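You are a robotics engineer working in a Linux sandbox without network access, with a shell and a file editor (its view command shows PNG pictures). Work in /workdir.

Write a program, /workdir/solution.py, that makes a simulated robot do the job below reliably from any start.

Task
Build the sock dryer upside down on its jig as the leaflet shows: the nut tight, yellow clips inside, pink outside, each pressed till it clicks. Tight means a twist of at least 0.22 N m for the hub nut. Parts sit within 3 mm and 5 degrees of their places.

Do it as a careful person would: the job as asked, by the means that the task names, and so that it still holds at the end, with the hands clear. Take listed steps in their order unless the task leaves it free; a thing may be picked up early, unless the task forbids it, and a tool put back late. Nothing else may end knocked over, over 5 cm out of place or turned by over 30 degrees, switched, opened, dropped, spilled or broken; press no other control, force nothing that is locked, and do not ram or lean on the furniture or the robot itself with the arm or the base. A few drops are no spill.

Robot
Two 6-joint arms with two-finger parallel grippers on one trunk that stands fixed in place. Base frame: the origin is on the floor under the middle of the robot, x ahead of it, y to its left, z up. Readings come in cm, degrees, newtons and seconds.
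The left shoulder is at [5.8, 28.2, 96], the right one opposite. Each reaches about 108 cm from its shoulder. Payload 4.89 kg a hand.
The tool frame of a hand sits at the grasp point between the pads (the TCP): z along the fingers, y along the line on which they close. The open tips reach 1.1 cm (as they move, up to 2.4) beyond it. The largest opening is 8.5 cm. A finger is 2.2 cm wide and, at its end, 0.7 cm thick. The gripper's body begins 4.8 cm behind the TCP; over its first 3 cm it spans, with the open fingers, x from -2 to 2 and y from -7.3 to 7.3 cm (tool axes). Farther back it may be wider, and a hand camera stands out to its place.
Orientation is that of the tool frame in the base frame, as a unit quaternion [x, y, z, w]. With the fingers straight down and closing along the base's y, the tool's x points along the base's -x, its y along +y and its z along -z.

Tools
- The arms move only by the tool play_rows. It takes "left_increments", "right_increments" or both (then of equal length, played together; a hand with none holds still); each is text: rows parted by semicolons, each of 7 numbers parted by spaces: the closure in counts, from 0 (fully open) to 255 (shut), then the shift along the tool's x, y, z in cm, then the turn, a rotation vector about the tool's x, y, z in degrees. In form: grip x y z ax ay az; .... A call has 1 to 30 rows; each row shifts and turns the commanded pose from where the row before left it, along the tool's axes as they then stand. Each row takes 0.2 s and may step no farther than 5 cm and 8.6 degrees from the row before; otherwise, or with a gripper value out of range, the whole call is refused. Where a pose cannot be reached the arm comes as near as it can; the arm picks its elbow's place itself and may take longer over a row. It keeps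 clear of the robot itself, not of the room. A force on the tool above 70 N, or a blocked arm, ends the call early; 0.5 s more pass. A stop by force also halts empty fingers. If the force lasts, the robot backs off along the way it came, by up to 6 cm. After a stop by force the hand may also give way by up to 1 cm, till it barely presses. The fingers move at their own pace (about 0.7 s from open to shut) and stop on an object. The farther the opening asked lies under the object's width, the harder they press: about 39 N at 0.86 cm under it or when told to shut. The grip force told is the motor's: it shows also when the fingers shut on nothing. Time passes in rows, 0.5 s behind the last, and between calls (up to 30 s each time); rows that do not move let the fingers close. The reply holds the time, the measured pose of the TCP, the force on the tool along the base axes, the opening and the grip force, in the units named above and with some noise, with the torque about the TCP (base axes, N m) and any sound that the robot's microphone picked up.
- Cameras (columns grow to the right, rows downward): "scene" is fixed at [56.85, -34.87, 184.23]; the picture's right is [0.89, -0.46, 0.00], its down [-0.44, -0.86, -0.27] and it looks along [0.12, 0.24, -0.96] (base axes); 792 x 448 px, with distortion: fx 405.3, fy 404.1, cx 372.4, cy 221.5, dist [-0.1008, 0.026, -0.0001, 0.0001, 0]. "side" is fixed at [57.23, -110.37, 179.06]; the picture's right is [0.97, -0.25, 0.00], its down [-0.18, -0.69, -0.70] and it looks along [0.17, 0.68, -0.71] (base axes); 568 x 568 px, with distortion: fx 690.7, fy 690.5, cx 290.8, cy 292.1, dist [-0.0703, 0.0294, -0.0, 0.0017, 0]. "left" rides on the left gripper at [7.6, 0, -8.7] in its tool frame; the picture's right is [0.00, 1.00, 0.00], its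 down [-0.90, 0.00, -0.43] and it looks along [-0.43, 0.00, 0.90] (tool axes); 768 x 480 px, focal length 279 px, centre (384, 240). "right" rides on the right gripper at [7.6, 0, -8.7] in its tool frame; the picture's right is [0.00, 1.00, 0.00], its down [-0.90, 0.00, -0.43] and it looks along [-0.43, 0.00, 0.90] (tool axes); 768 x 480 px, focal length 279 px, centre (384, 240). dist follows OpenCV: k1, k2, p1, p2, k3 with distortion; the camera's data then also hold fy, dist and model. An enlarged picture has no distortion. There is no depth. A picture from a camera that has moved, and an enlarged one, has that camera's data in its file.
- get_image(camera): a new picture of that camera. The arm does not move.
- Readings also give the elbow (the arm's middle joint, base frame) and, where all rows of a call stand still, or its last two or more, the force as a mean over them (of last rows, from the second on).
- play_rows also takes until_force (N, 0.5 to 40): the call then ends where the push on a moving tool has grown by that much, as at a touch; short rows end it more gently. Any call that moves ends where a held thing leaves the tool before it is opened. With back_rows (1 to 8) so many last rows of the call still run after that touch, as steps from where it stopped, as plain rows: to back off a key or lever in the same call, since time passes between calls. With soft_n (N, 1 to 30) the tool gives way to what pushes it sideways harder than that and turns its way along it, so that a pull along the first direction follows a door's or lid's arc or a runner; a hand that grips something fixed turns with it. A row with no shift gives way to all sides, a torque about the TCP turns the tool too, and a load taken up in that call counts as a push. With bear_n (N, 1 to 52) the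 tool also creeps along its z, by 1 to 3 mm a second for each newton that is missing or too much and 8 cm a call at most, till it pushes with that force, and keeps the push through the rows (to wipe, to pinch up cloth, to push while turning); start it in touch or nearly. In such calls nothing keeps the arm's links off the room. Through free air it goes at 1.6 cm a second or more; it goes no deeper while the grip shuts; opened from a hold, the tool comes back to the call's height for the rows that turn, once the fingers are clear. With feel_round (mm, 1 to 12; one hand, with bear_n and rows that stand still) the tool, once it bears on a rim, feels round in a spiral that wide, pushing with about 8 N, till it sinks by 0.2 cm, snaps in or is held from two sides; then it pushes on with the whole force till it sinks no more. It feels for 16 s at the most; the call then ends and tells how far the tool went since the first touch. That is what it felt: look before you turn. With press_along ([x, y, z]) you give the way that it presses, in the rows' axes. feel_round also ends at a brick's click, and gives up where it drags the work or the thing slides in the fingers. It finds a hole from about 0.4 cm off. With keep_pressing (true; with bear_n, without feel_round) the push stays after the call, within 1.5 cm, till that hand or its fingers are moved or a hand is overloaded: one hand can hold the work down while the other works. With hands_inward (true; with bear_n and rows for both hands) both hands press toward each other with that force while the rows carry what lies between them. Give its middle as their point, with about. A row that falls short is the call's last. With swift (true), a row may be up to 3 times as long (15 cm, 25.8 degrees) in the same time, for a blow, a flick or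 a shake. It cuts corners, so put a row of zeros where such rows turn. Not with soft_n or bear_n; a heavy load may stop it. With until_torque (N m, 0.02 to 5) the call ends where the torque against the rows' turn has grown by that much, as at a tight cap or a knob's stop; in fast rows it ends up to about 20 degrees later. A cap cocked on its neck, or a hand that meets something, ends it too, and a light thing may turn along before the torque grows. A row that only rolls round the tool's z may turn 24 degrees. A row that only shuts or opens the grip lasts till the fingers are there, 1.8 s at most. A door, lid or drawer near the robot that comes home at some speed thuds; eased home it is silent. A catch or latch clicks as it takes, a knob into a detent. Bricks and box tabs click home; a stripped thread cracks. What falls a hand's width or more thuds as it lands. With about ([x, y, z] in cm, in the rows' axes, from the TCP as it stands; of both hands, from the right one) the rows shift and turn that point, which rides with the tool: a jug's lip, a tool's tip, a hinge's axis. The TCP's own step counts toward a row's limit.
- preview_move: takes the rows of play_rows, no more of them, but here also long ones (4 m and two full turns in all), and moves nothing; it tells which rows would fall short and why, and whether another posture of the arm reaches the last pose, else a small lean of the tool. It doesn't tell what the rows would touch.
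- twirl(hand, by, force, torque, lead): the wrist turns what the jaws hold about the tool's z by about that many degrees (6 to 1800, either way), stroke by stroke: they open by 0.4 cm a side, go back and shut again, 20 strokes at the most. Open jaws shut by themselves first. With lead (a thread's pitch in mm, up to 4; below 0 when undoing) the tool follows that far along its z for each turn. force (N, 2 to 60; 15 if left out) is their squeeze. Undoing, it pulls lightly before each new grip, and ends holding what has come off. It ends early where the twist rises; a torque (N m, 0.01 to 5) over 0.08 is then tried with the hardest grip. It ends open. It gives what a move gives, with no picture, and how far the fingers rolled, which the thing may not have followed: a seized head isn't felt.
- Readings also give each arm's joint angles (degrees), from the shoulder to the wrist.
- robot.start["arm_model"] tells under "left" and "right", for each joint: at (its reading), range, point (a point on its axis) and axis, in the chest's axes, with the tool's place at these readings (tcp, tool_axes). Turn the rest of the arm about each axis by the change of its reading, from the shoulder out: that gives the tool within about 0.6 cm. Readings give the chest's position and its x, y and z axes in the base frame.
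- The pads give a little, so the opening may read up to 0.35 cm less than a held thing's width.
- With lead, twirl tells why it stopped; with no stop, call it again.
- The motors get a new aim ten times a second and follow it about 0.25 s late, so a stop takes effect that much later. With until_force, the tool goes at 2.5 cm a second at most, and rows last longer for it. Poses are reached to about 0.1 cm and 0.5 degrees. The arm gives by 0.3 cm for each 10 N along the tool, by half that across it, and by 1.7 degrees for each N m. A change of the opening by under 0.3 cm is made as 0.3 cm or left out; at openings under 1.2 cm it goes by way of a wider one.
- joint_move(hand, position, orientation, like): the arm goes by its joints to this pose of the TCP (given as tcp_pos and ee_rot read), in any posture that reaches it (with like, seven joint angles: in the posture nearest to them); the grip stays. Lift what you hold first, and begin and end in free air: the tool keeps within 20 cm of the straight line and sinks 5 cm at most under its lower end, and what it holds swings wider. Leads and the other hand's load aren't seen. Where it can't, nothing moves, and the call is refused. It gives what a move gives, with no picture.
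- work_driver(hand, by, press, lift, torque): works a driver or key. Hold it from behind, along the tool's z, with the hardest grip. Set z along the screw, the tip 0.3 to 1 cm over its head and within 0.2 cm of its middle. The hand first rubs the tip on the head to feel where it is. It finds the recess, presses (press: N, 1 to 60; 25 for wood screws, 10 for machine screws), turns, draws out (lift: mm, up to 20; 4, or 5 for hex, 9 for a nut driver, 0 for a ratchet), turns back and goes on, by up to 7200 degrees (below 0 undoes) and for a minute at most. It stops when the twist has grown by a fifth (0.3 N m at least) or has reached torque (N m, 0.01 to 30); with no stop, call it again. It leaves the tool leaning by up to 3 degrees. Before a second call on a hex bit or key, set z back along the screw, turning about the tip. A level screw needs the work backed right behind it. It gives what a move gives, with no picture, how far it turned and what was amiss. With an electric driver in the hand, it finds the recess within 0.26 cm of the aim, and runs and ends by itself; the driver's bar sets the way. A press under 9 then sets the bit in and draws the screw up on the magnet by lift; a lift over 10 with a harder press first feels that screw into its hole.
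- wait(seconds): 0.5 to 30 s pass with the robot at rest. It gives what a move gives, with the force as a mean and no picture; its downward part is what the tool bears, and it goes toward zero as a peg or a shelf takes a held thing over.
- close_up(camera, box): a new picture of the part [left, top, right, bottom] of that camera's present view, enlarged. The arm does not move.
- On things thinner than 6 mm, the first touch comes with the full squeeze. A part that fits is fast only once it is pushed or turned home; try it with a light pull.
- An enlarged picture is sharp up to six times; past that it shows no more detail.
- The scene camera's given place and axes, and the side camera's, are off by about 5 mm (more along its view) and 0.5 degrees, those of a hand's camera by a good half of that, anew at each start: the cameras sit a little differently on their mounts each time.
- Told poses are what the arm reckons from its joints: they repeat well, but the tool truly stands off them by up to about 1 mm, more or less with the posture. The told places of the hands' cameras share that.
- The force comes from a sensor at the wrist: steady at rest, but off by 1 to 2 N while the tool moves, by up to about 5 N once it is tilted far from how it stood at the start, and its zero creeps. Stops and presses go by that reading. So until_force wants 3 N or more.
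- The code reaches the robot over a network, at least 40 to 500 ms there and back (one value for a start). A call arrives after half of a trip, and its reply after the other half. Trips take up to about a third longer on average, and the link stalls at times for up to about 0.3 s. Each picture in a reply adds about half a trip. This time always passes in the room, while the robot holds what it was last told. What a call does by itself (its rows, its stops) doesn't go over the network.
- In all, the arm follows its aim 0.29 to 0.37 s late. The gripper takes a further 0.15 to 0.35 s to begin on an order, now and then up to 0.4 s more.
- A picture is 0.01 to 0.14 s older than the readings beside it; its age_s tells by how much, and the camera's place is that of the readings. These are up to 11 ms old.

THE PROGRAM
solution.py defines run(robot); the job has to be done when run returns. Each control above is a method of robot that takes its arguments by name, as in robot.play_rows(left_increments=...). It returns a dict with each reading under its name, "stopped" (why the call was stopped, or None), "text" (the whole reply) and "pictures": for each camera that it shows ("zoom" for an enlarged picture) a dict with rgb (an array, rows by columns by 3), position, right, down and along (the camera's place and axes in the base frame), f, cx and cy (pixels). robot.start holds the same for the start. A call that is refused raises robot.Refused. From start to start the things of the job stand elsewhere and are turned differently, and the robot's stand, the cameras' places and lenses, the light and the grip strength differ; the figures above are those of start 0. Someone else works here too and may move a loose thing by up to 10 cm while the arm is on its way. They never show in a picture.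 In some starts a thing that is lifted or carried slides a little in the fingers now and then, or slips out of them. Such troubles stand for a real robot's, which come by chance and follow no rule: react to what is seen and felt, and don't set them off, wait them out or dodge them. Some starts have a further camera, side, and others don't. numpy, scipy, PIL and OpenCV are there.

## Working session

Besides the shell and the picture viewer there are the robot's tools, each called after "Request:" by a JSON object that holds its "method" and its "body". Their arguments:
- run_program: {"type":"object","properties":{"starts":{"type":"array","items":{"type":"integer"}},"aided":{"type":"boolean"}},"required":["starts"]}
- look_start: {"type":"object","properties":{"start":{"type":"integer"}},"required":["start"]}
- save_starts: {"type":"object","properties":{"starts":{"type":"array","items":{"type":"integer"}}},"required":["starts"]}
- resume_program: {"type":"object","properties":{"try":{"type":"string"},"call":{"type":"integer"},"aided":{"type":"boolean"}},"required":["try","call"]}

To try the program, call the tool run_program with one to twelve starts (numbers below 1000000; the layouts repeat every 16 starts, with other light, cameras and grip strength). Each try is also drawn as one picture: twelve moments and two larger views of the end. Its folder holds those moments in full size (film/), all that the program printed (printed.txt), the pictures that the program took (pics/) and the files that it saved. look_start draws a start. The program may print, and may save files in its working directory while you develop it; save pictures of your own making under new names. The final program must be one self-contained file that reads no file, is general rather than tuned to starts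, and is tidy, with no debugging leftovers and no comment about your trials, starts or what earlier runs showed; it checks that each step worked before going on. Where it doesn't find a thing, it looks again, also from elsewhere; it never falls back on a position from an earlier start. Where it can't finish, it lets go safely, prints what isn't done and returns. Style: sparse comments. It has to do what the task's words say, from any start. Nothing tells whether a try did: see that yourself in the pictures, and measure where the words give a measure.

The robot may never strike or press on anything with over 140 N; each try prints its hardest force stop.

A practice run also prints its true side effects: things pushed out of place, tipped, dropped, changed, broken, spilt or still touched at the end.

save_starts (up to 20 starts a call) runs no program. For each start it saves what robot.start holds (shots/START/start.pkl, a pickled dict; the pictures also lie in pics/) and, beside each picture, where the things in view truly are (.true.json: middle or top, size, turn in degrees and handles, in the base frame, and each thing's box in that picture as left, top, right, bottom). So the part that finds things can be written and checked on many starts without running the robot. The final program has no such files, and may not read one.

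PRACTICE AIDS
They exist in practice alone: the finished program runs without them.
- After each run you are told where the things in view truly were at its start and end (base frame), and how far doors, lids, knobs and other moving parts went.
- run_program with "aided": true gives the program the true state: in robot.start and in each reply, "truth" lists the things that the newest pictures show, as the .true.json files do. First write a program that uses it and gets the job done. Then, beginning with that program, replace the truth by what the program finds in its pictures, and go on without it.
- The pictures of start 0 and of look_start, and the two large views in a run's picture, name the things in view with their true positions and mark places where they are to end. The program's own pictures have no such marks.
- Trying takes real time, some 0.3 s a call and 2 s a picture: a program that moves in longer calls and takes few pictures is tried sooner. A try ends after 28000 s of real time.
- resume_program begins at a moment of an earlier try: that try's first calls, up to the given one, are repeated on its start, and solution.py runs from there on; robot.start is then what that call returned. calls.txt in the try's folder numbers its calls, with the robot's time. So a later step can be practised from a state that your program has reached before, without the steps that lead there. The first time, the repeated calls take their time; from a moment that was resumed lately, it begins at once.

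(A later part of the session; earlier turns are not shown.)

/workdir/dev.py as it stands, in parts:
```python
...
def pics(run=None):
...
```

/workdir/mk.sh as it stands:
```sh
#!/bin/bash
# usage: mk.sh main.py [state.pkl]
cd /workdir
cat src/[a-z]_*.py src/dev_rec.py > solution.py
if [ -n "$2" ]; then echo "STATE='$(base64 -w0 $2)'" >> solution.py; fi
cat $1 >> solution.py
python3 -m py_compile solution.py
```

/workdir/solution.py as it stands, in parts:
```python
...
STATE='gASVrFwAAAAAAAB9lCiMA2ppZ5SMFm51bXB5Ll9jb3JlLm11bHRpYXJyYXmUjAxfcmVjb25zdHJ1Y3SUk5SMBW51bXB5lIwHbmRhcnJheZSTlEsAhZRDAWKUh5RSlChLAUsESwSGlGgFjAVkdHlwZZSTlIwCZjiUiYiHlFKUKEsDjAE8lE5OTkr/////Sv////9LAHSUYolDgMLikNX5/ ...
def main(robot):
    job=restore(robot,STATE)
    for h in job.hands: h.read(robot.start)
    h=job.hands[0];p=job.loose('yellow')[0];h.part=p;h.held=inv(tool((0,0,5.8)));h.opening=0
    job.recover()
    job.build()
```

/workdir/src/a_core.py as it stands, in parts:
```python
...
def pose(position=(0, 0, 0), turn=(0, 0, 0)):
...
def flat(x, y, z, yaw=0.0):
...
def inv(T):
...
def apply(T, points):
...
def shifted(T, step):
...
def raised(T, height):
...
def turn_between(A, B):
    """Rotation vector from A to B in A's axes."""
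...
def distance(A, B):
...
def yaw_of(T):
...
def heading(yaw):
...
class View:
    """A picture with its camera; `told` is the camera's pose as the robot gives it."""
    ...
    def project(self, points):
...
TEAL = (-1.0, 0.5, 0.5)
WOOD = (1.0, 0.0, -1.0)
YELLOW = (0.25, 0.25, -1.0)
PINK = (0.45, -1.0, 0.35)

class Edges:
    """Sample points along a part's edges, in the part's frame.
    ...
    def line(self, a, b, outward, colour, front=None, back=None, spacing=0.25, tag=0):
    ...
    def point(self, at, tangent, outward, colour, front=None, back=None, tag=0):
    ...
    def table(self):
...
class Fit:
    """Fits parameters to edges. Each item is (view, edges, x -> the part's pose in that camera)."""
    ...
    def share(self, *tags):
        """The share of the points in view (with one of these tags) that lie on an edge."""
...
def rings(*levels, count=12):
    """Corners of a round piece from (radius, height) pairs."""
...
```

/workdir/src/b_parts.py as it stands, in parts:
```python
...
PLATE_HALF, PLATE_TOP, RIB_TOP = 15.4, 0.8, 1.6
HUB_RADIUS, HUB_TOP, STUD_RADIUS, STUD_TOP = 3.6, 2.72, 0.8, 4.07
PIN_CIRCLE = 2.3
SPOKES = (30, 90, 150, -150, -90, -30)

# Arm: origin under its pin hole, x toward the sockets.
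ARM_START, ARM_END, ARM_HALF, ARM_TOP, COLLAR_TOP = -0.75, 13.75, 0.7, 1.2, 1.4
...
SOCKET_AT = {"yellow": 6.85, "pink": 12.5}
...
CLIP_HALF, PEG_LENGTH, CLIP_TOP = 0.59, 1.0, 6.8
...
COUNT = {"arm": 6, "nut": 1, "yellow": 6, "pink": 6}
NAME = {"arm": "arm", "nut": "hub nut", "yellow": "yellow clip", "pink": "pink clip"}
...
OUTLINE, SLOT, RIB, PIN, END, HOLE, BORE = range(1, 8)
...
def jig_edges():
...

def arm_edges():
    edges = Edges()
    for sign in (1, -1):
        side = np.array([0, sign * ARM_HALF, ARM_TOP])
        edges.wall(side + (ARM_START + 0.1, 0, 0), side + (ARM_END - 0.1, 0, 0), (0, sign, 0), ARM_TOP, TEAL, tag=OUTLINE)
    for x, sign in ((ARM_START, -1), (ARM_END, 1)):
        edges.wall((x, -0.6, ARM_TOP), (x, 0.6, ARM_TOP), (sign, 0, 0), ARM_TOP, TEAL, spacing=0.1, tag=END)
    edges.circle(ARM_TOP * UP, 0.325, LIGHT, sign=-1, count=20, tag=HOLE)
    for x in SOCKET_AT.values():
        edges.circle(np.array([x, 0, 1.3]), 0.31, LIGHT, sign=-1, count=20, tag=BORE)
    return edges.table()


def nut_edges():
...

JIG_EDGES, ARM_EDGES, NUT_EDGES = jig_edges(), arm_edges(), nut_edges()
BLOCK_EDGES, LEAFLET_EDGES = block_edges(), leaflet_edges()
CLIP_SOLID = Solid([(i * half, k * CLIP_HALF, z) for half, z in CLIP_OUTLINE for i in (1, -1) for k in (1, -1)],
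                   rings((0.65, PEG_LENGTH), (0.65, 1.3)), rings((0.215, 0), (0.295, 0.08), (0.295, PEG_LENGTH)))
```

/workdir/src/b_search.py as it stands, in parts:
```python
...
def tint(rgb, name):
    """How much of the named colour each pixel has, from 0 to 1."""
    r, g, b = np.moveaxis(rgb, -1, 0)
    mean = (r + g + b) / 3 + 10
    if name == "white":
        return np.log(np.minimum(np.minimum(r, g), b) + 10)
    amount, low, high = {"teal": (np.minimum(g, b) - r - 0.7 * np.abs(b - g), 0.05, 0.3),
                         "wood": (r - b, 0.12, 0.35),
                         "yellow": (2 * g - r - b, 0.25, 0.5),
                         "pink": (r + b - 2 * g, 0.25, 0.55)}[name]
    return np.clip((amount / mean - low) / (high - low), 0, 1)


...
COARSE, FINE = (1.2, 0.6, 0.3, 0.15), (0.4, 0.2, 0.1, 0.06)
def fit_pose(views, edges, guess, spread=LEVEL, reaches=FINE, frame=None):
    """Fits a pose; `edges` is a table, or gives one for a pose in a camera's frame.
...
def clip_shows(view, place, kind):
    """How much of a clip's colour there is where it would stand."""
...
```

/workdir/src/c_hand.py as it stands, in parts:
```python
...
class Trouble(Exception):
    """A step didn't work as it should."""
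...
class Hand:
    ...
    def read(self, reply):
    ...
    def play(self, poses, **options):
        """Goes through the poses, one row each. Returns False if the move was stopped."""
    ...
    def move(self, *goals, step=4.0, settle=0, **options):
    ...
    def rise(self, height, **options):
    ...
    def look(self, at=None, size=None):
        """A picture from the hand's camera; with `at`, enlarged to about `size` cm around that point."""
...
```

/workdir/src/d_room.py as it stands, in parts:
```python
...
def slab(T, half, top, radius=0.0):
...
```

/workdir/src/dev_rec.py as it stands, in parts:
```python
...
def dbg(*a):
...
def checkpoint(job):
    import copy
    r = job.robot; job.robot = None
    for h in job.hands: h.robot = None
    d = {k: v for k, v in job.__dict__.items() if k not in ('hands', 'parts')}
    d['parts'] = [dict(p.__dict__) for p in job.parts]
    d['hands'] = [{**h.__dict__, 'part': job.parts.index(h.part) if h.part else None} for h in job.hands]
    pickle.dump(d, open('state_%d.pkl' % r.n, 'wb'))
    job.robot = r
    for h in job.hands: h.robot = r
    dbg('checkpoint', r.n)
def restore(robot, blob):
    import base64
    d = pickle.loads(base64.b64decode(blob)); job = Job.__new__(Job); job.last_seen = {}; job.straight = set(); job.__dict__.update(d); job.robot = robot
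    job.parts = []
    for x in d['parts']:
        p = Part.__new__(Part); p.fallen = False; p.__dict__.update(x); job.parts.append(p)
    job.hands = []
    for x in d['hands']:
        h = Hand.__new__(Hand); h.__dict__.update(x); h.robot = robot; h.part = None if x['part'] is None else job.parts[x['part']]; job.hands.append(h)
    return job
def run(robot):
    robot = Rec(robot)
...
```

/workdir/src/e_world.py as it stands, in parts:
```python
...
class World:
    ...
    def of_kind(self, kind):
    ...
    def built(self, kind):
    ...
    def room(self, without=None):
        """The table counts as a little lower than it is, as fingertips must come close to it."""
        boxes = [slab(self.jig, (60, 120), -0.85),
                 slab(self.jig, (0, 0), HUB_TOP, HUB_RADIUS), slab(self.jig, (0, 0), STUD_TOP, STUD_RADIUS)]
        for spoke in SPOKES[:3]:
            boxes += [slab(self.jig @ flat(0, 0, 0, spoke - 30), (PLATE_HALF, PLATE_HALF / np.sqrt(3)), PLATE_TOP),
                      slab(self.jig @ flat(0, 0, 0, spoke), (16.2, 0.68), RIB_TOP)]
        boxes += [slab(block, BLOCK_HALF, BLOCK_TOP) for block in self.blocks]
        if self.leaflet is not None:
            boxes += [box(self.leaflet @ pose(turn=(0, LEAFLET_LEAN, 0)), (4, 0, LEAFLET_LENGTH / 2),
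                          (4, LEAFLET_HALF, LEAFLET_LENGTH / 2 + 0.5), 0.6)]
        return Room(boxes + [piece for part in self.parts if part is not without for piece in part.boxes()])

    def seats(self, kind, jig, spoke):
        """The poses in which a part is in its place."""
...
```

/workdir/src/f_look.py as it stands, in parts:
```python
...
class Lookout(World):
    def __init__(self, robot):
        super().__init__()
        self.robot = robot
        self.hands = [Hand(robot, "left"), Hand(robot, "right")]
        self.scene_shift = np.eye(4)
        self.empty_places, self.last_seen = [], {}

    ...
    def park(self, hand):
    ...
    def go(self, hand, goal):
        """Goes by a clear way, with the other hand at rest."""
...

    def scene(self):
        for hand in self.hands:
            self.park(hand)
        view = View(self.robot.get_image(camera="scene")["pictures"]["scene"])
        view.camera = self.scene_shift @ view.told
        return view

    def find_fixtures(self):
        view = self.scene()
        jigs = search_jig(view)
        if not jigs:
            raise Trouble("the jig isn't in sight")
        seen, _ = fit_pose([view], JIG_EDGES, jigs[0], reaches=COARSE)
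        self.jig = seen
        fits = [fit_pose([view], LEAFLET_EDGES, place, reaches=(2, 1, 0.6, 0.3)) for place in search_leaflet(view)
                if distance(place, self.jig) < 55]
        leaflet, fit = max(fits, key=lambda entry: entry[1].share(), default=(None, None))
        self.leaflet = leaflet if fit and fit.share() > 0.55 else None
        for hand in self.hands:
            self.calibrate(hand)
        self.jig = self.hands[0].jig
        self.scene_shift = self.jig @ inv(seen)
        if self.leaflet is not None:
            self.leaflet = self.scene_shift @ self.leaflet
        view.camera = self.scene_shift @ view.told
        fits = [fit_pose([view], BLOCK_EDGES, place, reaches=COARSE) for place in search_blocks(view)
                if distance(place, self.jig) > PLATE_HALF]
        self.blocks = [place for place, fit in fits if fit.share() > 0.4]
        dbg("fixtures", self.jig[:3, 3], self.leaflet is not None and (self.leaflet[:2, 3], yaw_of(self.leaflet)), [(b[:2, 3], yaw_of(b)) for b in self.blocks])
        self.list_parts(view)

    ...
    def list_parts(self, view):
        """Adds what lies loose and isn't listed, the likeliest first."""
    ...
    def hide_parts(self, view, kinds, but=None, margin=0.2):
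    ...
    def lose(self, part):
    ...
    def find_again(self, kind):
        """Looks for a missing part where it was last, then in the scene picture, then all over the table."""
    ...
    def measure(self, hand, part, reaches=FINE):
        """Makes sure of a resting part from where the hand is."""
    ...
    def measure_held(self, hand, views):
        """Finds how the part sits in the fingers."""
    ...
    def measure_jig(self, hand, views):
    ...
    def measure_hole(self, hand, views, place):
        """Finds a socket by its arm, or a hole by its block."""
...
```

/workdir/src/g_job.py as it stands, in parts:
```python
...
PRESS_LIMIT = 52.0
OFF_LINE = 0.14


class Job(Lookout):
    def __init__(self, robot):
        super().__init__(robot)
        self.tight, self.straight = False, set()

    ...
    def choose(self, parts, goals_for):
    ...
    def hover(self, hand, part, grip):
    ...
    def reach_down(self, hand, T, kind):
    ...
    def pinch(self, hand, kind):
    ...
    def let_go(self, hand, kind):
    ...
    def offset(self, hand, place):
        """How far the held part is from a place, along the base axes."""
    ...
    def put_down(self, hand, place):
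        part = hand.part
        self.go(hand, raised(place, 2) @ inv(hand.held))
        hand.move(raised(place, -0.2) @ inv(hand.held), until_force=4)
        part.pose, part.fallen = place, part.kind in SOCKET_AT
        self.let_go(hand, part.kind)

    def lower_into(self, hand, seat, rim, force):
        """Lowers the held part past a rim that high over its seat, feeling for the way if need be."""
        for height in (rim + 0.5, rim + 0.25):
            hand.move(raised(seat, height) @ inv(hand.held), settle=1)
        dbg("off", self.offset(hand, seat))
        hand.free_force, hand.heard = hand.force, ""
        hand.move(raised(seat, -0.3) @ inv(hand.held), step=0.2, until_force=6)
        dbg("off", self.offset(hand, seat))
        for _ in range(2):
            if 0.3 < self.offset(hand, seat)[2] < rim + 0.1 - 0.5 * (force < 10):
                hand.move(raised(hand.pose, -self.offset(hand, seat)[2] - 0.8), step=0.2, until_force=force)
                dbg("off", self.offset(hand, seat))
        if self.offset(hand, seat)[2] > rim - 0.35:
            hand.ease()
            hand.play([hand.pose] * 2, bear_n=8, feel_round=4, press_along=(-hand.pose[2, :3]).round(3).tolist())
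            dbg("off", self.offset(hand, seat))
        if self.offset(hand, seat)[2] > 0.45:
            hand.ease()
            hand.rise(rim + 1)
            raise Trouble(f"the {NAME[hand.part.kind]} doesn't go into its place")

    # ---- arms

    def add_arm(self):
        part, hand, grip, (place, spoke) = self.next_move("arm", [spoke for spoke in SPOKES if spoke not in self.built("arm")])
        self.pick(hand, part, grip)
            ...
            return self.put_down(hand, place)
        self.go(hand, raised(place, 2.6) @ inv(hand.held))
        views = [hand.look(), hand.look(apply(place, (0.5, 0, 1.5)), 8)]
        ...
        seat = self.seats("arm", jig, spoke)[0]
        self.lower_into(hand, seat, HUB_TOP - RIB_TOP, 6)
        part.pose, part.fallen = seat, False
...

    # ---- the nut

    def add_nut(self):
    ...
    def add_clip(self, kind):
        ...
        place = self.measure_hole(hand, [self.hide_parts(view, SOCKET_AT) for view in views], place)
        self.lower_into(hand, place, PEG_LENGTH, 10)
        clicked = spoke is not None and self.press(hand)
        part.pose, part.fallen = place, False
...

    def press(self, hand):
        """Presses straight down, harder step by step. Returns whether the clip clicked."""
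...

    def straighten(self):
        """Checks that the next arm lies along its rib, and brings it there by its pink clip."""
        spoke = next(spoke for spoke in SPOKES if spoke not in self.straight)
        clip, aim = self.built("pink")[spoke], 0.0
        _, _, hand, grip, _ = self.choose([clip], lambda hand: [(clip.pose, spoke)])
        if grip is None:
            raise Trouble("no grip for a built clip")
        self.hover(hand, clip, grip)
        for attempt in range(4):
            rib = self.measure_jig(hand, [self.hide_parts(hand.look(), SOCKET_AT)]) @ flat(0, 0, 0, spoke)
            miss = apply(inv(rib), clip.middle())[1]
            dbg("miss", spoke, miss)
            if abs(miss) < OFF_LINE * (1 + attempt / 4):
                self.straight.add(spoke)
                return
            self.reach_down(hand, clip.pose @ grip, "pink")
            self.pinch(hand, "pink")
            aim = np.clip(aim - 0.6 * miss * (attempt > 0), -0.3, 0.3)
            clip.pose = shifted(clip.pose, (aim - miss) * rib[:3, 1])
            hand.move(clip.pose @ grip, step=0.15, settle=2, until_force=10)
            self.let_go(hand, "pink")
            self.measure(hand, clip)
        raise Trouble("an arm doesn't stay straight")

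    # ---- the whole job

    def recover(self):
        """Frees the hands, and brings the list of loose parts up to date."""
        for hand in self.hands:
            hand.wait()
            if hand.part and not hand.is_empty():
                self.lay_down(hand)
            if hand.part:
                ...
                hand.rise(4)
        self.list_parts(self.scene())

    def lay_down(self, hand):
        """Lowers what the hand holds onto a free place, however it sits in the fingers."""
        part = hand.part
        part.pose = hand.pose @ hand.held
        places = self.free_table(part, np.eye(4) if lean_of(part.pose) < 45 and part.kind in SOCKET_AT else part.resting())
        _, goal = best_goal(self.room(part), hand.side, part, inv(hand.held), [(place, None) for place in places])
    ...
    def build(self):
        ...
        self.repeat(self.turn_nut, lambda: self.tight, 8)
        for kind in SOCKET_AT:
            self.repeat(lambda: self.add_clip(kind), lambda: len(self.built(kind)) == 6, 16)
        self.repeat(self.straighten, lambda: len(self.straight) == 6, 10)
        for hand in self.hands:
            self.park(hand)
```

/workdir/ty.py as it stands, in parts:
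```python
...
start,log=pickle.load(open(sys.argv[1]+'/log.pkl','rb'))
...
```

View /workdir/v/a.png

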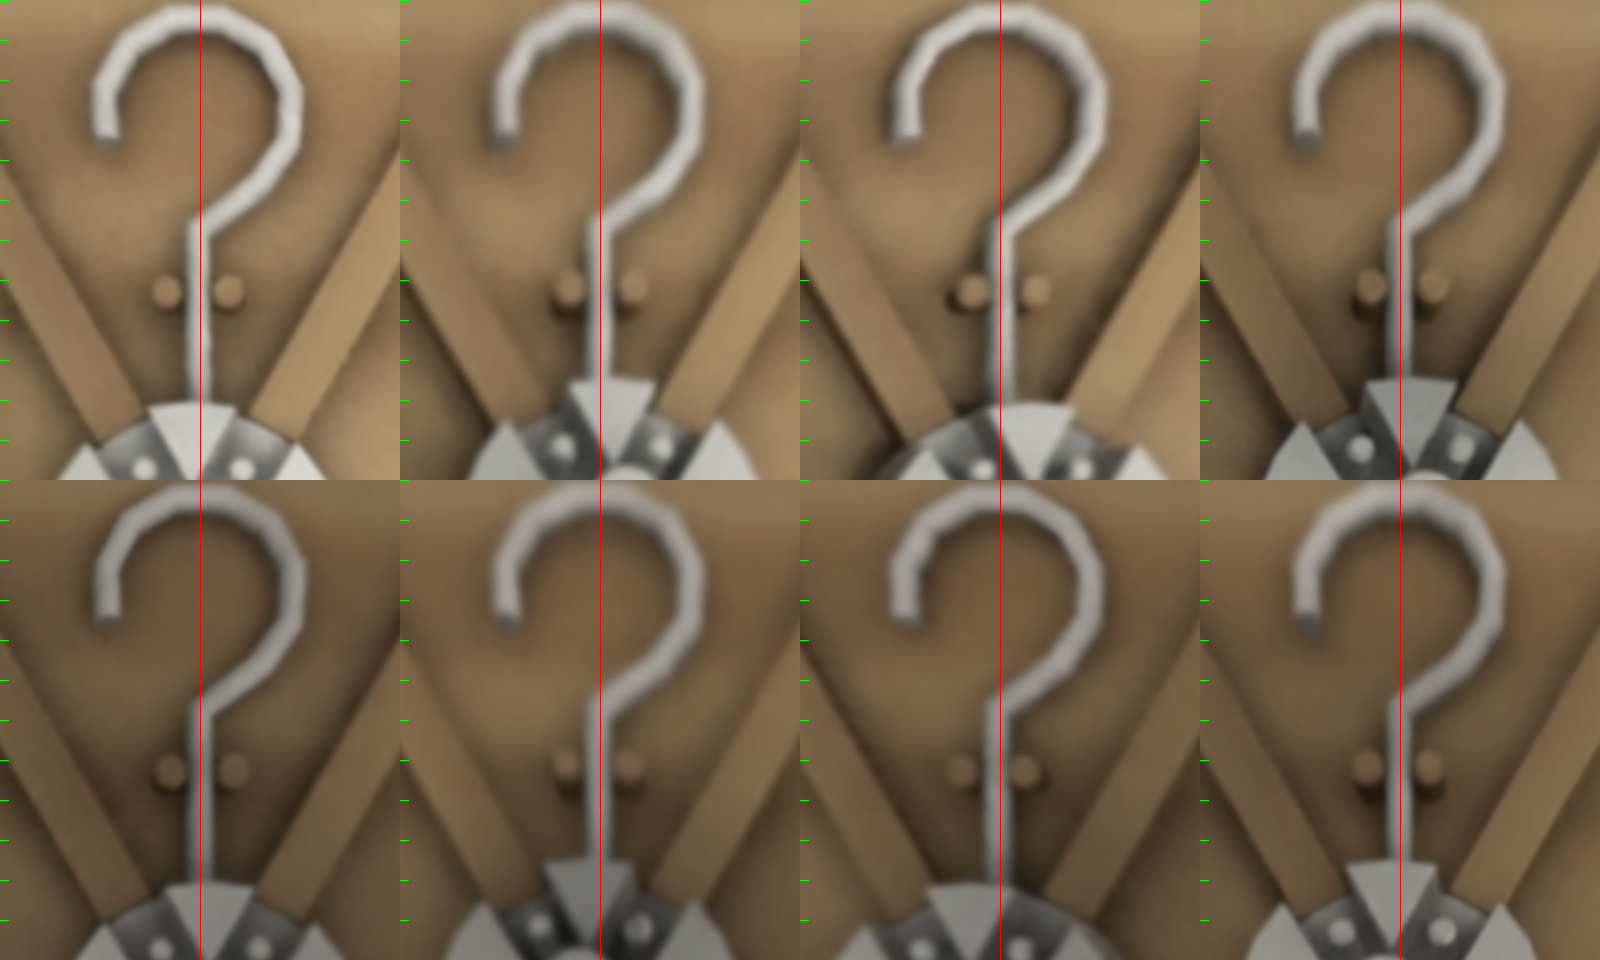

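```bash
cd /workdir; cp -r src src_bak2; python3 - <<'F'
import re
def sub(f,a,b):
    p='src/'+f;s=open(p).read();assert s.count(a)==1,(f,a,s.count(a));open(p,'w').write(s.replace(a,b))
def between(f,a,b,new):
    p='src/'+f;s=open(p).read();i=s.index(a);j=s.index(b,i) if b else len(s);open(p,'w').write(s[:i]+new+s[j:])
sub('b_search.py','"yellow": (2 * g - r - b, 0.25, 0.5)','"yellow": (np.minimum(2 * g - r - b, 2 * (r - b)), 0.25, 0.5)')
sub('b_parts.py','SPOKES = (30, 90, 150, -150, -90, -30)\n','SPOKES = (30, 90, 150, -150, -90, -30)\nHOOK_MIDDLE, HOOK_RADIUS, HOOK_WIRE, HOOK_HEIGHT = 11.25, 2.33, 0.3, 1.22\n')
sub('b_parts.py','def arm_edges():','''def hook_edges():
    edges = Edges()
    for start, end, y in ((4.6, 8.1, 0), (HOOK_MIDDLE - 0.5, HOOK_MIDDLE + 0.5, HOOK_RADIUS),
                          (HOOK_MIDDLE - 0.5, HOOK_MIDDLE + 0.5, -HOOK_RADIUS)):
        for sign in (1, -1):
            edges.line((start, y + sign * HOOK_WIRE, HOOK_HEIGHT), (end, y + sign * HOOK_WIRE, HOOK_HEIGHT),
                       (0, sign, 0), WHITE, spacing=0.15, tag=RIB)
    return edges.table()


def arm_edges():''')
sub('b_parts.py','JIG_EDGES, ARM_EDGES, NUT_EDGES = jig_edges(), arm_edges(), nut_edges()','JIG_EDGES, HOOK_EDGES, ARM_EDGES, NUT_EDGES = jig_edges(), hook_edges(), arm_edges(), nut_edges()')
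sub('a_core.py','WOOD = (1.0, 0.0, -1.0)\n','WOOD = (1.0, 0.0, -1.0)\nWHITE = (-0.5, 0.0, 1.0)\n')
sub('e_world.py','''slab(self.jig, (0, 0), STUD_TOP, STUD_RADIUS)]
''','''slab(self.jig, (0, 0), STUD_TOP, STUD_RADIUS),
                 slab(self.jig @ flat(6.7, 0, 0), (0.4, 1.2), 1.9), slab(self.jig @ flat(6, 0, 0), (2.5, HOOK_WIRE), 1.5)]
        boxes += [slab(self.jig @ flat(HOOK_MIDDLE, 0, 0, yaw) @ flat(HOOK_RADIUS, 0, 0), (HOOK_WIRE, 0.8), 1.5)
                  for yaw in range(-160, 100, 32)]
''')
between('f_look.py','    def scene(self):','    def find_fixtures','''    def scene(self, at=None, size=None):
        """A picture from the scene camera; with `at`, enlarged to about `size` cm around that point."""
        for hand in self.hands:
            self.park(hand)
        if at is None:
            self.overview = view = View(self.robot.get_image(camera="scene")["pictures"]["scene"])
        else:
            corners = self.overview.project(at + np.array(rings((size / 2, 0))))
            box = np.clip([corners.min(0), corners.max(0)], 0, self.overview.size).astype(int)
            view = View(self.robot.close_up(camera="scene", box=box.ravel().tolist())["pictures"]["zoom"])
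        view.camera = self.scene_shift @ view.told
        return view

''')
sub('f_look.py','self.scene_shift = np.eye(4)\n','self.scene_shift, self.overview = np.eye(4), None\n')
open('src/f_look.py','a').write('''
    def measure_dryer(self):
        """The hub's pose on the jig, and how far each arm is turned off its slot."""
        view = self.scene(self.jig[:3, 3], 36)
        for kind in SOCKET_AT:
            if any(clip_shows(view, clip.pose, kind) < 0.3 for clip in self.built(kind).values()):
                dbg("SHOWS", kind, [clip_shows(view, clip.pose, kind) for clip in self.built(kind).values()])
        self.hide_parts(view, SOCKET_AT, margin=0.1)
        jig, _ = fit_pose([view], JIG_EDGES[JIG_EDGES[:, 18] == OUTLINE], self.jig, (0.3, 0.3, 0.3, 0.05, 0.05, 0.3))
        local = inv(view.camera) @ jig

        def hub(x):
            return local @ flat(x[0], x[1], 0, x[2])

        sides = ARM_EDGES[(ARM_EDGES[:, 0] > 2.2) & (ARM_EDGES[:, 18] != BORE)]
        items = [(view, HOOK_EDGES, hub), (view, NUT_EDGES, lambda x: hub(x) @ flat(0, 0, RIB_TOP + ARM_TOP))]
        items += [(view, sides, lambda x, k=k: hub(x) @ self.seats("arm", np.eye(4), SPOKES[k])[0] @ flat(0, 0, 0, x[3 + k]))
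                  for k in range(6)]
        fit = Fit(items, np.zeros(9), [0.2, 0.2, 2] + [3] * 6, (0.8,) + FINE)
        dbg("dryer", fit.x, fit.sigma, [round(fit.good[fit.owners == k].mean(), 2) for k in range(8)], (inv(self.jig) @ jig)[:3, 3])
        if fit.share() < 0.4:
            raise Trouble("the dryer doesn't look as it should")
        return flat(fit.x[0], fit.x[1], 0, fit.x[2]), dict(zip(SPOKES, fit.x[3:]))
''')
between('g_job.py','    def lower_into(','    # ---- arms','''    def lower_into(self, hand, seat, rim):
        """Lowers the held part past a rim that high over its seat, stirring it where it catches."""
        for height in (rim + 0.5, rim + 0.25):
            hand.move(raised(seat, height) @ inv(hand.held), settle=1)
        dbg("off", self.offset(hand, seat))
        hand.free_force, hand.heard = hand.force, ""
        hand.move(raised(seat, -0.3) @ inv(hand.held), step=0.2, until_force=6)
        dbg("off", self.offset(hand, seat))
        for radius in (0.07, 0.13, 0.2, 0.3):
            if self.offset(hand, seat)[2] < 0.3:
                return
            middle = raised(seat, self.offset(hand, seat)[2]) @ inv(hand.held)
            hand.play([shifted(middle, radius * heading(angle)) for angle in range(0, 390, 30)] + [middle] * 2,
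                      bear_n=4, press_along=(-hand.pose[2, :3]).round(3).tolist())
            dbg("stir", radius, self.offset(hand, seat))
        if self.offset(hand, seat)[2] > 0.45:
            hand.rise(rim + 1)
            raise Trouble(f"the {NAME[hand.part.kind]} doesn't go into its place")

''')
sub('g_job.py','HUB_TOP - RIB_TOP, 6)','HUB_TOP - RIB_TOP)')
sub('g_job.py','PEG_LENGTH, 10)','PEG_LENGTH)')
between('g_job.py','    def straighten(','    # ---- the whole job','''    def straighten(self):
        """Checks the finished dryer, and swings the arm that is farthest out of line by its pink clip."""
        hub, swings = self.measure_dryer()
        arms = {spoke: self.seats("arm", hub, spoke)[0] @ flat(0, 0, 0, swings[spoke]) for spoke in SPOKES}
        misses = {spoke: apply(flat(0, 0, 0, -spoke) @ arms[spoke], (SOCKET_AT["pink"], 0, 0))[1] for spoke in SPOKES}
        for kind in SOCKET_AT:
            for spoke, clip in self.built(kind).items():
                arm = self.built("arm")[spoke]
                clip.pose = self.jig @ arms[spoke] @ inv(arm.pose) @ clip.pose if False else clip.pose
        dbg("misses", np.array(list(misses.values())))
        spoke = max(SPOKES, key=lambda spoke: abs(swings[spoke]))
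        turn = -swings[spoke] - np.sign(swings[spoke]) * max(0.2, HUB_PLAY + np.sign(swings[spoke]) * yaw_of(hub))
        if abs(swings[spoke]) < OFF_SLOT:
            spoke = max(SPOKES, key=lambda spoke: abs(misses[spoke]))
            turn = -np.degrees(misses[spoke] / SOCKET_AT["pink"])
            self.straight = abs(misses[spoke]) < OFF_RIB
        if not self.straight:
            self.swing(spoke, self.jig @ arms[spoke], turn)

    def swing(self, spoke, arm, turn):
        clip = self.built("pink")[spoke]
        clip.pose = arm @ flat(SOCKET_AT["pink"], 0, COLLAR_TOP - PEG_LENGTH)
        _, _, hand, grip, _ = self.choose([clip], lambda hand: [(clip.pose, spoke)])
        if grip is None:
            raise Trouble("no grip for a built clip")
        self.hover(hand, clip, grip)
        self.reach_down(hand, clip.pose @ grip, "pink")
        self.pinch(hand, "pink")
        hand.move(arm @ flat(0, 0, 0, turn) @ inv(arm) @ hand.pose, step=0.1, settle=2, until_force=12)
        self.let_go(hand, "pink")

''')
sub('g_job.py','''        for kind in SOCKET_AT:
            for spoke, clip in self.built(kind).items():
                arm = self.built("arm")[spoke]
                clip.pose = self.jig @ arms[spoke] @ inv(arm.pose) @ clip.pose if False else clip.pose
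''','')
sub('g_job.py','OFF_LINE = 0.14\n','OFF_SLOT, OFF_RIB, HUB_PLAY = 0.9, 0.22, 1.0\n')
sub('g_job.py','self.tight, self.straight = False, set()','self.tight = self.straight = False')
sub('g_job.py','lambda: len(self.straight) == 6, 10)','lambda: self.straight, 12)')
sub('dev_rec.py','job.straight = set(); job.__dict__.update(d);','job.overview = None; job.__dict__.update(d); job.straight = False;')
sub('dev_rec.py',"if k not in ('hands', 'parts')","if k not in ('hands', 'parts', 'overview')")
sub('dev_rec.py',"    return job\n","    for h in job.hands: h.read(robot.start)\n    job.overview = View(robot.get_image(camera='scene')['pictures']['scene']); job.overview.camera = job.scene_shift @ job.overview.told\n    return job\n")
F
cat > t2.py <<'F'
def main(robot):
    job=restore(robot,STATE)
    job.build()
F
./mk.sh t2.py runs/017_start9/state_465.pkl; tail -3 runs/017_start9/calls.txt | cut -c1-150; sed -n 463,467p runs/017_start9/calls.txt | cut -c1-150
```

```text
465 1085.7 s close_up
466 1091.1 s play_rows
467 1091.6 s get_image
463 1083.1 s play_rows
464 1085.2 s play_rows
465 1085.7 s close_up
466 1091.1 s play_rows
467 1091.6 s get_image
```

Request:
{"method": "resume_program", "body": {"try": "runs/017_start9", "call": 465, "aided": true}}

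```text
start 9: the program ran to its end; ended at 1247 s after 63 calls; force stops 0; side effects: none; picture: runs/019_start9/film.png
truly, at the start (base frame, cm): dryer arm middle [85.7, 6.7, 74.7], turned 165.0 degrees; dryer arm middle [72.0, -44.8, 74.7], turned 13.0 degrees; dryer arm middle [107.2, 17.1, 74.7], turned 17.0 degrees; dryer arm middle [80.4, -33.2, 74.7], turned 5.0 degrees; dryer arm middle [79.1, 26.8, 74.7], turned -92.0 degrees; dryer arm middle [103.2, -49.0, 74.7], turned 69.0 degrees; hub nut middle [95.8, -29.9, 75.2], turned -97.0 degrees; yellow sock clip middle [85.0, 23.0, 78.0], turned -90.0 degrees; yellow sock clip middle [85.0, 17.5, 78.0], turned -90.0 degrees; yellow sock clip middle [85.0, 12.0, 78.0], turned -90.0 degrees; yellow sock clip middle [90.6, 23.0, 78.0], turned -90.0 degrees; yellow sock clip middle [90.6, 17.5, 78.0], turned -90.0 degrees; yellow sock clip middle [90.6, 12.0, 78.0], turned -90.0 degrees; pink sock clip middle [85.0, -40.0, 78.0], turned -90.0 degrees; pink sock clip middle [85.0, -45.5, 78.0], turned -90.0 degrees; pink sock clip middle [85.0, -51.0, 78.0], turned -90.0 degrees
truly, at the end (base frame, cm): dryer arm middle [90.9, -18.4, 76.3], turned -30.0 degrees; dryer arm middle [75.8, -18.3, 76.3], turned -151.0 degrees; dryer arm middle [83.3, -22.7, 76.3], turned -90.0 degrees; dryer arm middle [90.9, -9.6, 76.3], turned 30.0 degrees; dryer arm middle [83.3, -5.3, 76.3], turned 90.0 degrees; dryer arm middle [75.8, -9.6, 76.3], turned 150.0 degrees; hub nut middle [83.4, -14.0, 78.0], turned -48.0 degrees; yellow sock clip middle [75.5, -18.5, 79.4], turned -150.0 degrees; yellow sock clip middle [91.2, -9.4, 79.4], turned -150.0 degrees; yellow sock clip middle [91.2,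 -18.6, 79.4], turned 150.0 degrees; yellow sock clip middle [75.5, -9.5, 79.4], turned 150.0 degrees; yellow sock clip middle [83.3, -4.9, 79.4], turned 90.0 degrees; yellow sock clip middle [83.3, -23.1, 79.4], turned 90.0 degrees; pink sock clip middle [96.0, -6.6, 79.4], turned -150.0 degrees; pink sock clip middle [83.3, -28.7, 79.4], turned 91.0 degrees; pink sock clip middle [70.6, -21.2, 79.4], turned 33.0 degrees
```

```bash
cd /workdir; grep -v "^   #\|^measure\|^checkp" runs/019_start9/log.txt | cut -c1-220; grep "until_force': 12" runs/019_start9/log.txt | cut -c1-200; python3 ty.py runs/019_start9; python3 - <<'F'
from dev import *
P=pics();k=[k for k in P if P[k]['rgb'].shape[0]!=480][-1]
cv2.imwrite('v/a.png',P[k]['rgb'][...,::-1]);print(P[k]['rgb'].shape,P[k]['f'])
F
```

```text
dryer [-0.09  -0.005  0.321  1.566  0.412  1.308 -3.18  -2.248  0.033] [0.011 0.01  0.094 0.146 0.187 0.18  0.176 0.161 0.132] [np.float64(0.88), np.float64(0.62), np.float64(0.71), np.float64(0.55), np.float64(0.94), np
misses [ 0.465  0.262  0.417 -0.652 -0.497  0.041]
dryer [-0.    -0.076  0.966  1.548  0.396  1.273 -0.382 -2.314  0.068] [0.011 0.011 0.095 0.148 0.185 0.184 0.186 0.161 0.129] [np.float64(0.91), np.float64(0.63), np.float64(0.72), np.float64(0.54), np.float64(0.91), np
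misses [ 0.521  0.336  0.593  0.232 -0.256  0.198]
dryer [ 0.004 -0.082  1.005  1.591  0.434  1.265 -0.409 -0.296  0.057] [0.011 0.011 0.095 0.142 0.186 0.183 0.188 0.159 0.129] [np.float64(0.89), np.float64(0.61), np.float64(0.73), np.float64(0.56), np.float64(0.91), np
misses [0.533 0.35  0.605 0.243 0.199 0.203]
SHOWS pink [np.float32(1.0), np.float32(0.9201779), np.float32(1.0), np.float32(0.98318726), np.float32(1.0), np.float32(0.2806399)]
dryer [-0.02  -0.078  0.265 -0.924  0.5    1.308 -0.456 -0.278  0.047] [0.011 0.011 0.094 0.153 0.192 0.185 0.178 0.157 0.13 ] [np.float64(0.91), np.float64(0.64), np.float64(0.36), np.float64(0.55), np.float64(0.97), np
misses [-0.19   0.198  0.431  0.026 -0.012  0.001]
SHOWS pink [np.float32(1.0), np.float32(1.0), np.float32(1.0), np.float32(1.0), np.float32(1.0), np.float32(0.0)]
dryer [ 0.012 -0.02  -0.239 -0.932  0.461 -0.233 -0.528 -0.341  0.008] [0.011 0.011 0.095 0.152 0.186 0.2   0.183 0.152 0.129] [np.float64(0.91), np.float64(0.59), np.float64(0.33), np.float64(0.73), np.float64(0.98), np
misses [-0.288  0.027 -0.101 -0.154 -0.124 -0.071]
dryer [ 0.021 -0.061  0.806  0.208  0.41  -0.252 -0.469 -0.309  0.051] [0.011 0.011 0.097 0.15  0.189 0.195 0.19  0.157 0.128] [np.float64(0.89), np.float64(0.6), np.float64(0.51), np.float64(0.56), np.float64(0.92), np.
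misses [0.19  0.277 0.196 0.169 0.161 0.177]
dryer [ 0.027 -0.055  0.057  0.169 -0.071 -0.293 -0.585 -0.333  0.013] [0.011 0.011 0.096 0.143 0.19  0.198 0.181 0.157 0.133] [np.float64(0.91), np.float64(0.61), np.float64(0.62), np.float64(0.71), np.float64(0.95), np
misses [-0.009 -0.028 -0.015 -0.052 -0.031 -0.017]
   #9 play_ l t 1110.5 [70.72, -21.47, 81.88] F [-0.4, 0.8, -0.3] M [-0.15, 0.03, 0.02] w 1.24 38.0 {'until_force': 12} 
   #19 play_ r t 1135.7 [83.54, -28.76, 81.76] F [0.7, 0.1, 0.2] M [0.03, 0.09, -0.03] w 1.21 37.6 {'until_force': 12} 
   #29 play_ r t 1161.1 [95.98, -6.89, 81.76] F [1.0, 0.7, -0.3] M [-0.03, 0.14, -0.06] w 1.21 37.8 {'until_force': 12} 
   #39 play_ l t 1186.6 [70.69, -6.55, 81.77] F [0.3, 0.9, -0.5] M [-0.02, -0.06, 0.1] w 1.21 38.1 {'until_force': 12} 
   #49 play_ r t 1211.6 [95.92, -6.45, 81.84] F [1.8, -0.3, -0.3] M [0.13, 0.19, 0.03] w 1.21 37.4 {'until_force': 12} 
   #59 play_ l t 1236.4 [83.3, 0.63, 81.76] F [0.0, 1.4, -0.5] M [0.1, -0.02, 0.02] w 1.21 37.5 {'until_force': 12} 
(447, 792, 3) 1509.5Traceback (most recent call last):
  File "/workdir/ty.py", line 14, in <module>
    pr=[q for _,_,q in log[:i+1] if 't' in q][-1]
       ~~~~~~~~~~~~~~~~~~~~~~~~~~~~~~~~~~~~~~^^^^
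IndexError: list index out of range
```

View /workdir/v/a.png

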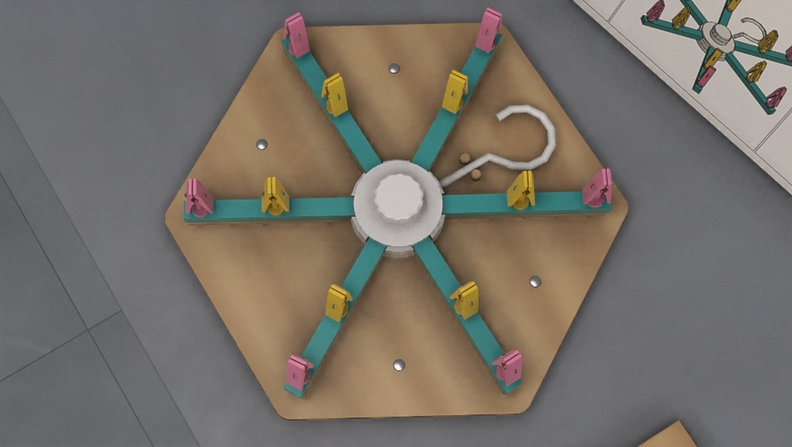

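```bash
cd /workdir; cat > ed.py <<'F'
def sub(f,a,b):
    p='/workdir/src/'+f;s=open(p).read();assert s.count(a)==1,(f,a,s.count(a));open(p,'w').write(s.replace(a,b))
def between(f,a,b,new):
    p='/workdir/src/'+f;s=open(p).read();i=s.index(a);j=s.index(b,i) if b else len(s);open(p,'w').write(s[:i]+new+s[j:])
F
python3 - <<'F'
from ed import *
between('f_look.py','    def measure_dryer',None,'''    def measure_dryer(self):
        """The hub's turn on the jig, and how far each arm is turned off its slot."""
        view = self.hide_parts(self.scene(self.jig[:3, 3], 36), SOCKET_AT)
        jig, _ = fit_pose([view], JIG_EDGES[JIG_EDGES[:, 18] == OUTLINE], self.jig, (0.3, 0.3, 0.3, 0.05, 0.05, 0.3))
        view.camera = self.jig @ inv(jig) @ view.camera
        local = inv(view.camera) @ self.jig

        def hub(x):
            return flat(x[0], x[1], 0, x[2])

        def arm(x, k):
            return self.seats("arm", hub(x), SPOKES[k])[0] @ flat(0, 0, 0, x[3 + k])

        sides = ARM_EDGES[(ARM_EDGES[:, 0] > 2.2) & (ARM_EDGES[:, 18] != BORE)]
        items = [(view, HOOK_EDGES, lambda x: local @ hub(x)),
                 (view, NUT_EDGES, lambda x: local @ self.seats("nut", hub(x), 0)[0])]
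        items += [(view, sides, lambda x, k=k: local @ arm(x, k)) for k in range(6)]
        fit = Fit(items, np.zeros(9), [0.2, 0.2, 2] + [3] * 6, (0.8,) + FINE)
        dbg("dryer", fit.x, np.array([fit.good[fit.owners == k].mean() for k in range(8)]), (inv(self.jig) @ jig)[:3, 3])
        if fit.share() < 0.4:
            raise Trouble("the dryer doesn't look as it should")
        for k, spoke in enumerate(SPOKES):
            self.built("arm")[spoke].pose = self.jig @ arm(fit.x, k)
            for kind in SOCKET_AT:
                clip = self.built(kind)[spoke]
                clip.pose = self.seats(kind, self.jig, spoke)[0]
                if clip_shows(view, clip.pose, kind) < 0.3:
                    raise self.lose(clip)
        return fit.x[2], dict(zip(SPOKES, fit.x[3:]))
''')
between('g_job.py','    def straighten(','    # ---- the whole job','''    def straighten(self):
        """Checks the finished dryer, and swings the arm that is farthest out of line."""
        hub, swings = self.measure_dryer()
        misses = {spoke: apply(inv(self.jig @ flat(0, 0, 0, spoke)), clip.middle())[1] for spoke, clip in self.built("pink").items()}
        dbg("misses", np.array([misses[s] for s in SPOKES]))
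        spoke = max(SPOKES, key=lambda spoke: abs(swings[spoke]))
        if abs(swings[spoke]) > OFF_SLOT:
            way = -np.sign(swings[spoke])
            return self.swing(spoke, way * max(0.2, HUB_PLAY - way * hub) - swings[spoke])
        spoke = max(SPOKES, key=lambda spoke: abs(misses[spoke]))
        if abs(misses[spoke]) > OFF_RIB:
            return self.swing(spoke, -np.degrees(misses[spoke] / SOCKET_AT["pink"]))
        self.straight = True

    def swing(self, spoke, turn):
        """Turns an arm about its pin by its pink clip; the hub goes along as far as its play allows."""
        arm, clip = self.built("arm")[spoke], self.built("pink")[spoke]
        _, _, hand, grip, _ = self.choose([clip], lambda hand: [(clip.pose, spoke)])
        if grip is None:
            raise Trouble("no grip for a built clip")
        self.hover(hand, clip, grip)
        self.reach_down(hand, clip.pose @ grip, "pink")
        self.pinch(hand, "pink")
        motion = arm.pose @ flat(0, 0, 0, turn) @ inv(arm.pose)
        hand.move(motion @ hand.pose, step=0.1, settle=2, until_force=12)
        clip.pose = motion @ clip.pose
        self.let_go(hand, "pink")

''')
sub('g_job.py','0.9, 0.22, 1.0','0.9, 0.22, 0.7')
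sub('g_job.py','''        if self.offset(hand, seat)[2] > 0.45:
            hand.rise(rim + 1)
            raise Trouble(f"the {NAME[hand.part.kind]} doesn't go into its place")
''','''        return self.offset(hand, seat)[2] < 0.45

    def insert(self, hand, place):
        """Brings a held arm or clip over its place, looks at both and lowers it in. Returns the place as seen."""
        kind = hand.part.kind
        for _ in range(3):
            self.go(hand, raised(place, 2.6 if kind == "arm" else 2) @ inv(hand.held))
            seat = self.aim_arm(hand, place) if kind == "arm" else self.aim_clip(hand, place)
            if self.lower_into(hand, seat, HUB_TOP - RIB_TOP if kind == "arm" else PEG_LENGTH):
                return seat
            hand.rise(1)
        raise Trouble(f"the {NAME[kind]} doesn't go into its place")
''')
sub('g_job.py','''            if self.offset(hand, seat)[2] < 0.3:
                return
''','''            if self.offset(hand, seat)[2] < 0.3:
                break
''')
sub('g_job.py','stirring it where it catches."""','stirring it where it catches. Returns whether it went in."""')
between('g_job.py','        self.go(hand, raised(place, 2.6) @ inv(hand.held))','    # ---- the nut','''        part.pose = seat = self.insert(hand, place)
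        part.fallen = False
        self.let_go(hand, "arm")
        self.measure(hand, part, (0.8,) + FINE)
        dbg("seated", (inv(seat) @ part.pose)[:3, 3], turn_between(seat, part.pose))
        if distance(part.pose, seat) > 0.3:
            raise self.lose(part)
        part.pose, part.spoke = self.jig @ inv(hand.jig) @ part.pose, spoke

    def aim_arm(self, hand, place):
        views = [hand.look(), hand.look(apply(place, (0.5, 0, 1.5)), 8)]
        self.measure_held(hand, views)
        return self.measure_jig(hand, views) @ inv(hand.jig) @ place

''')
between('g_job.py','        self.go(hand, raised(place, 2) @ inv(hand.held))\n        views','        clicked =','''        place = self.insert(hand, place)
''')
sub('g_job.py','    def press(self, hand):','''    def aim_clip(self, hand, place):
        views = [hand.look(), hand.look(apply(place, (0, 0, 4.5)), 12)]
        self.measure_held(hand, [self.hide_parts(view, {hand.part.kind}, but=hand.part) for view in views][1:])
        return self.measure_hole(hand, [self.hide_parts(view, SOCKET_AT) for view in views], place)

    def press(self, hand):''')
sub('g_job.py','''        self.list_parts(self.scene())

''','''        self.list_parts(self.scene())
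        for kind in list(self.last_seen):
            if len(self.of_kind(kind)) < COUNT[kind]:
                self.find_again(kind)
        self.last_seen.clear()

''')
F
cat > t1.py <<'F'
def main(robot):
    job=Job(robot)
    job.find_fixtures();checkpoint(job)
    job.build()
    print("done")
F
cat > sm.sh <<'F'
#!/bin/bash
# summary of runs
for d in "$@"; do echo "== $d: $(tail -1 $d/printed.txt | cut -c1-100) snaps $(grep -c 'heard: snap' $d/log.txt | awk '{print $1/2}') grip $(grep -m1 -A3 '^held' $d/log.txt | grep -o 'w 1[.0-9]* [.0-9]*' | head -1)"
grep "TROUBLE\|Error\|^tight\|left the tool" $d/log.txt | cut -c1-130
echo "stirs: $(grep '^stir' $d/log.txt | awk '{print $2}' | sort | uniq -c | tr -s ' \n' ' ') press: $(grep '^pressed' $d/log.txt | sed 's/\].*//' | awk '{printf "%d ", $NF}')"
grep "^dryer" $d/log.txt | sed 's/\].*//' | cut -c1-100
done
F
chmod +x sm.sh; sed -i "s/pr=\[q for _,_,q in log\[:i+1\] if 't' in q\]\[-1\]/pr=([start]+[q for _,_,q in log[:i+1] if 't' in q])[-1]/" ty.py; ./mk.sh t1.py
```

```text
(no output)
```

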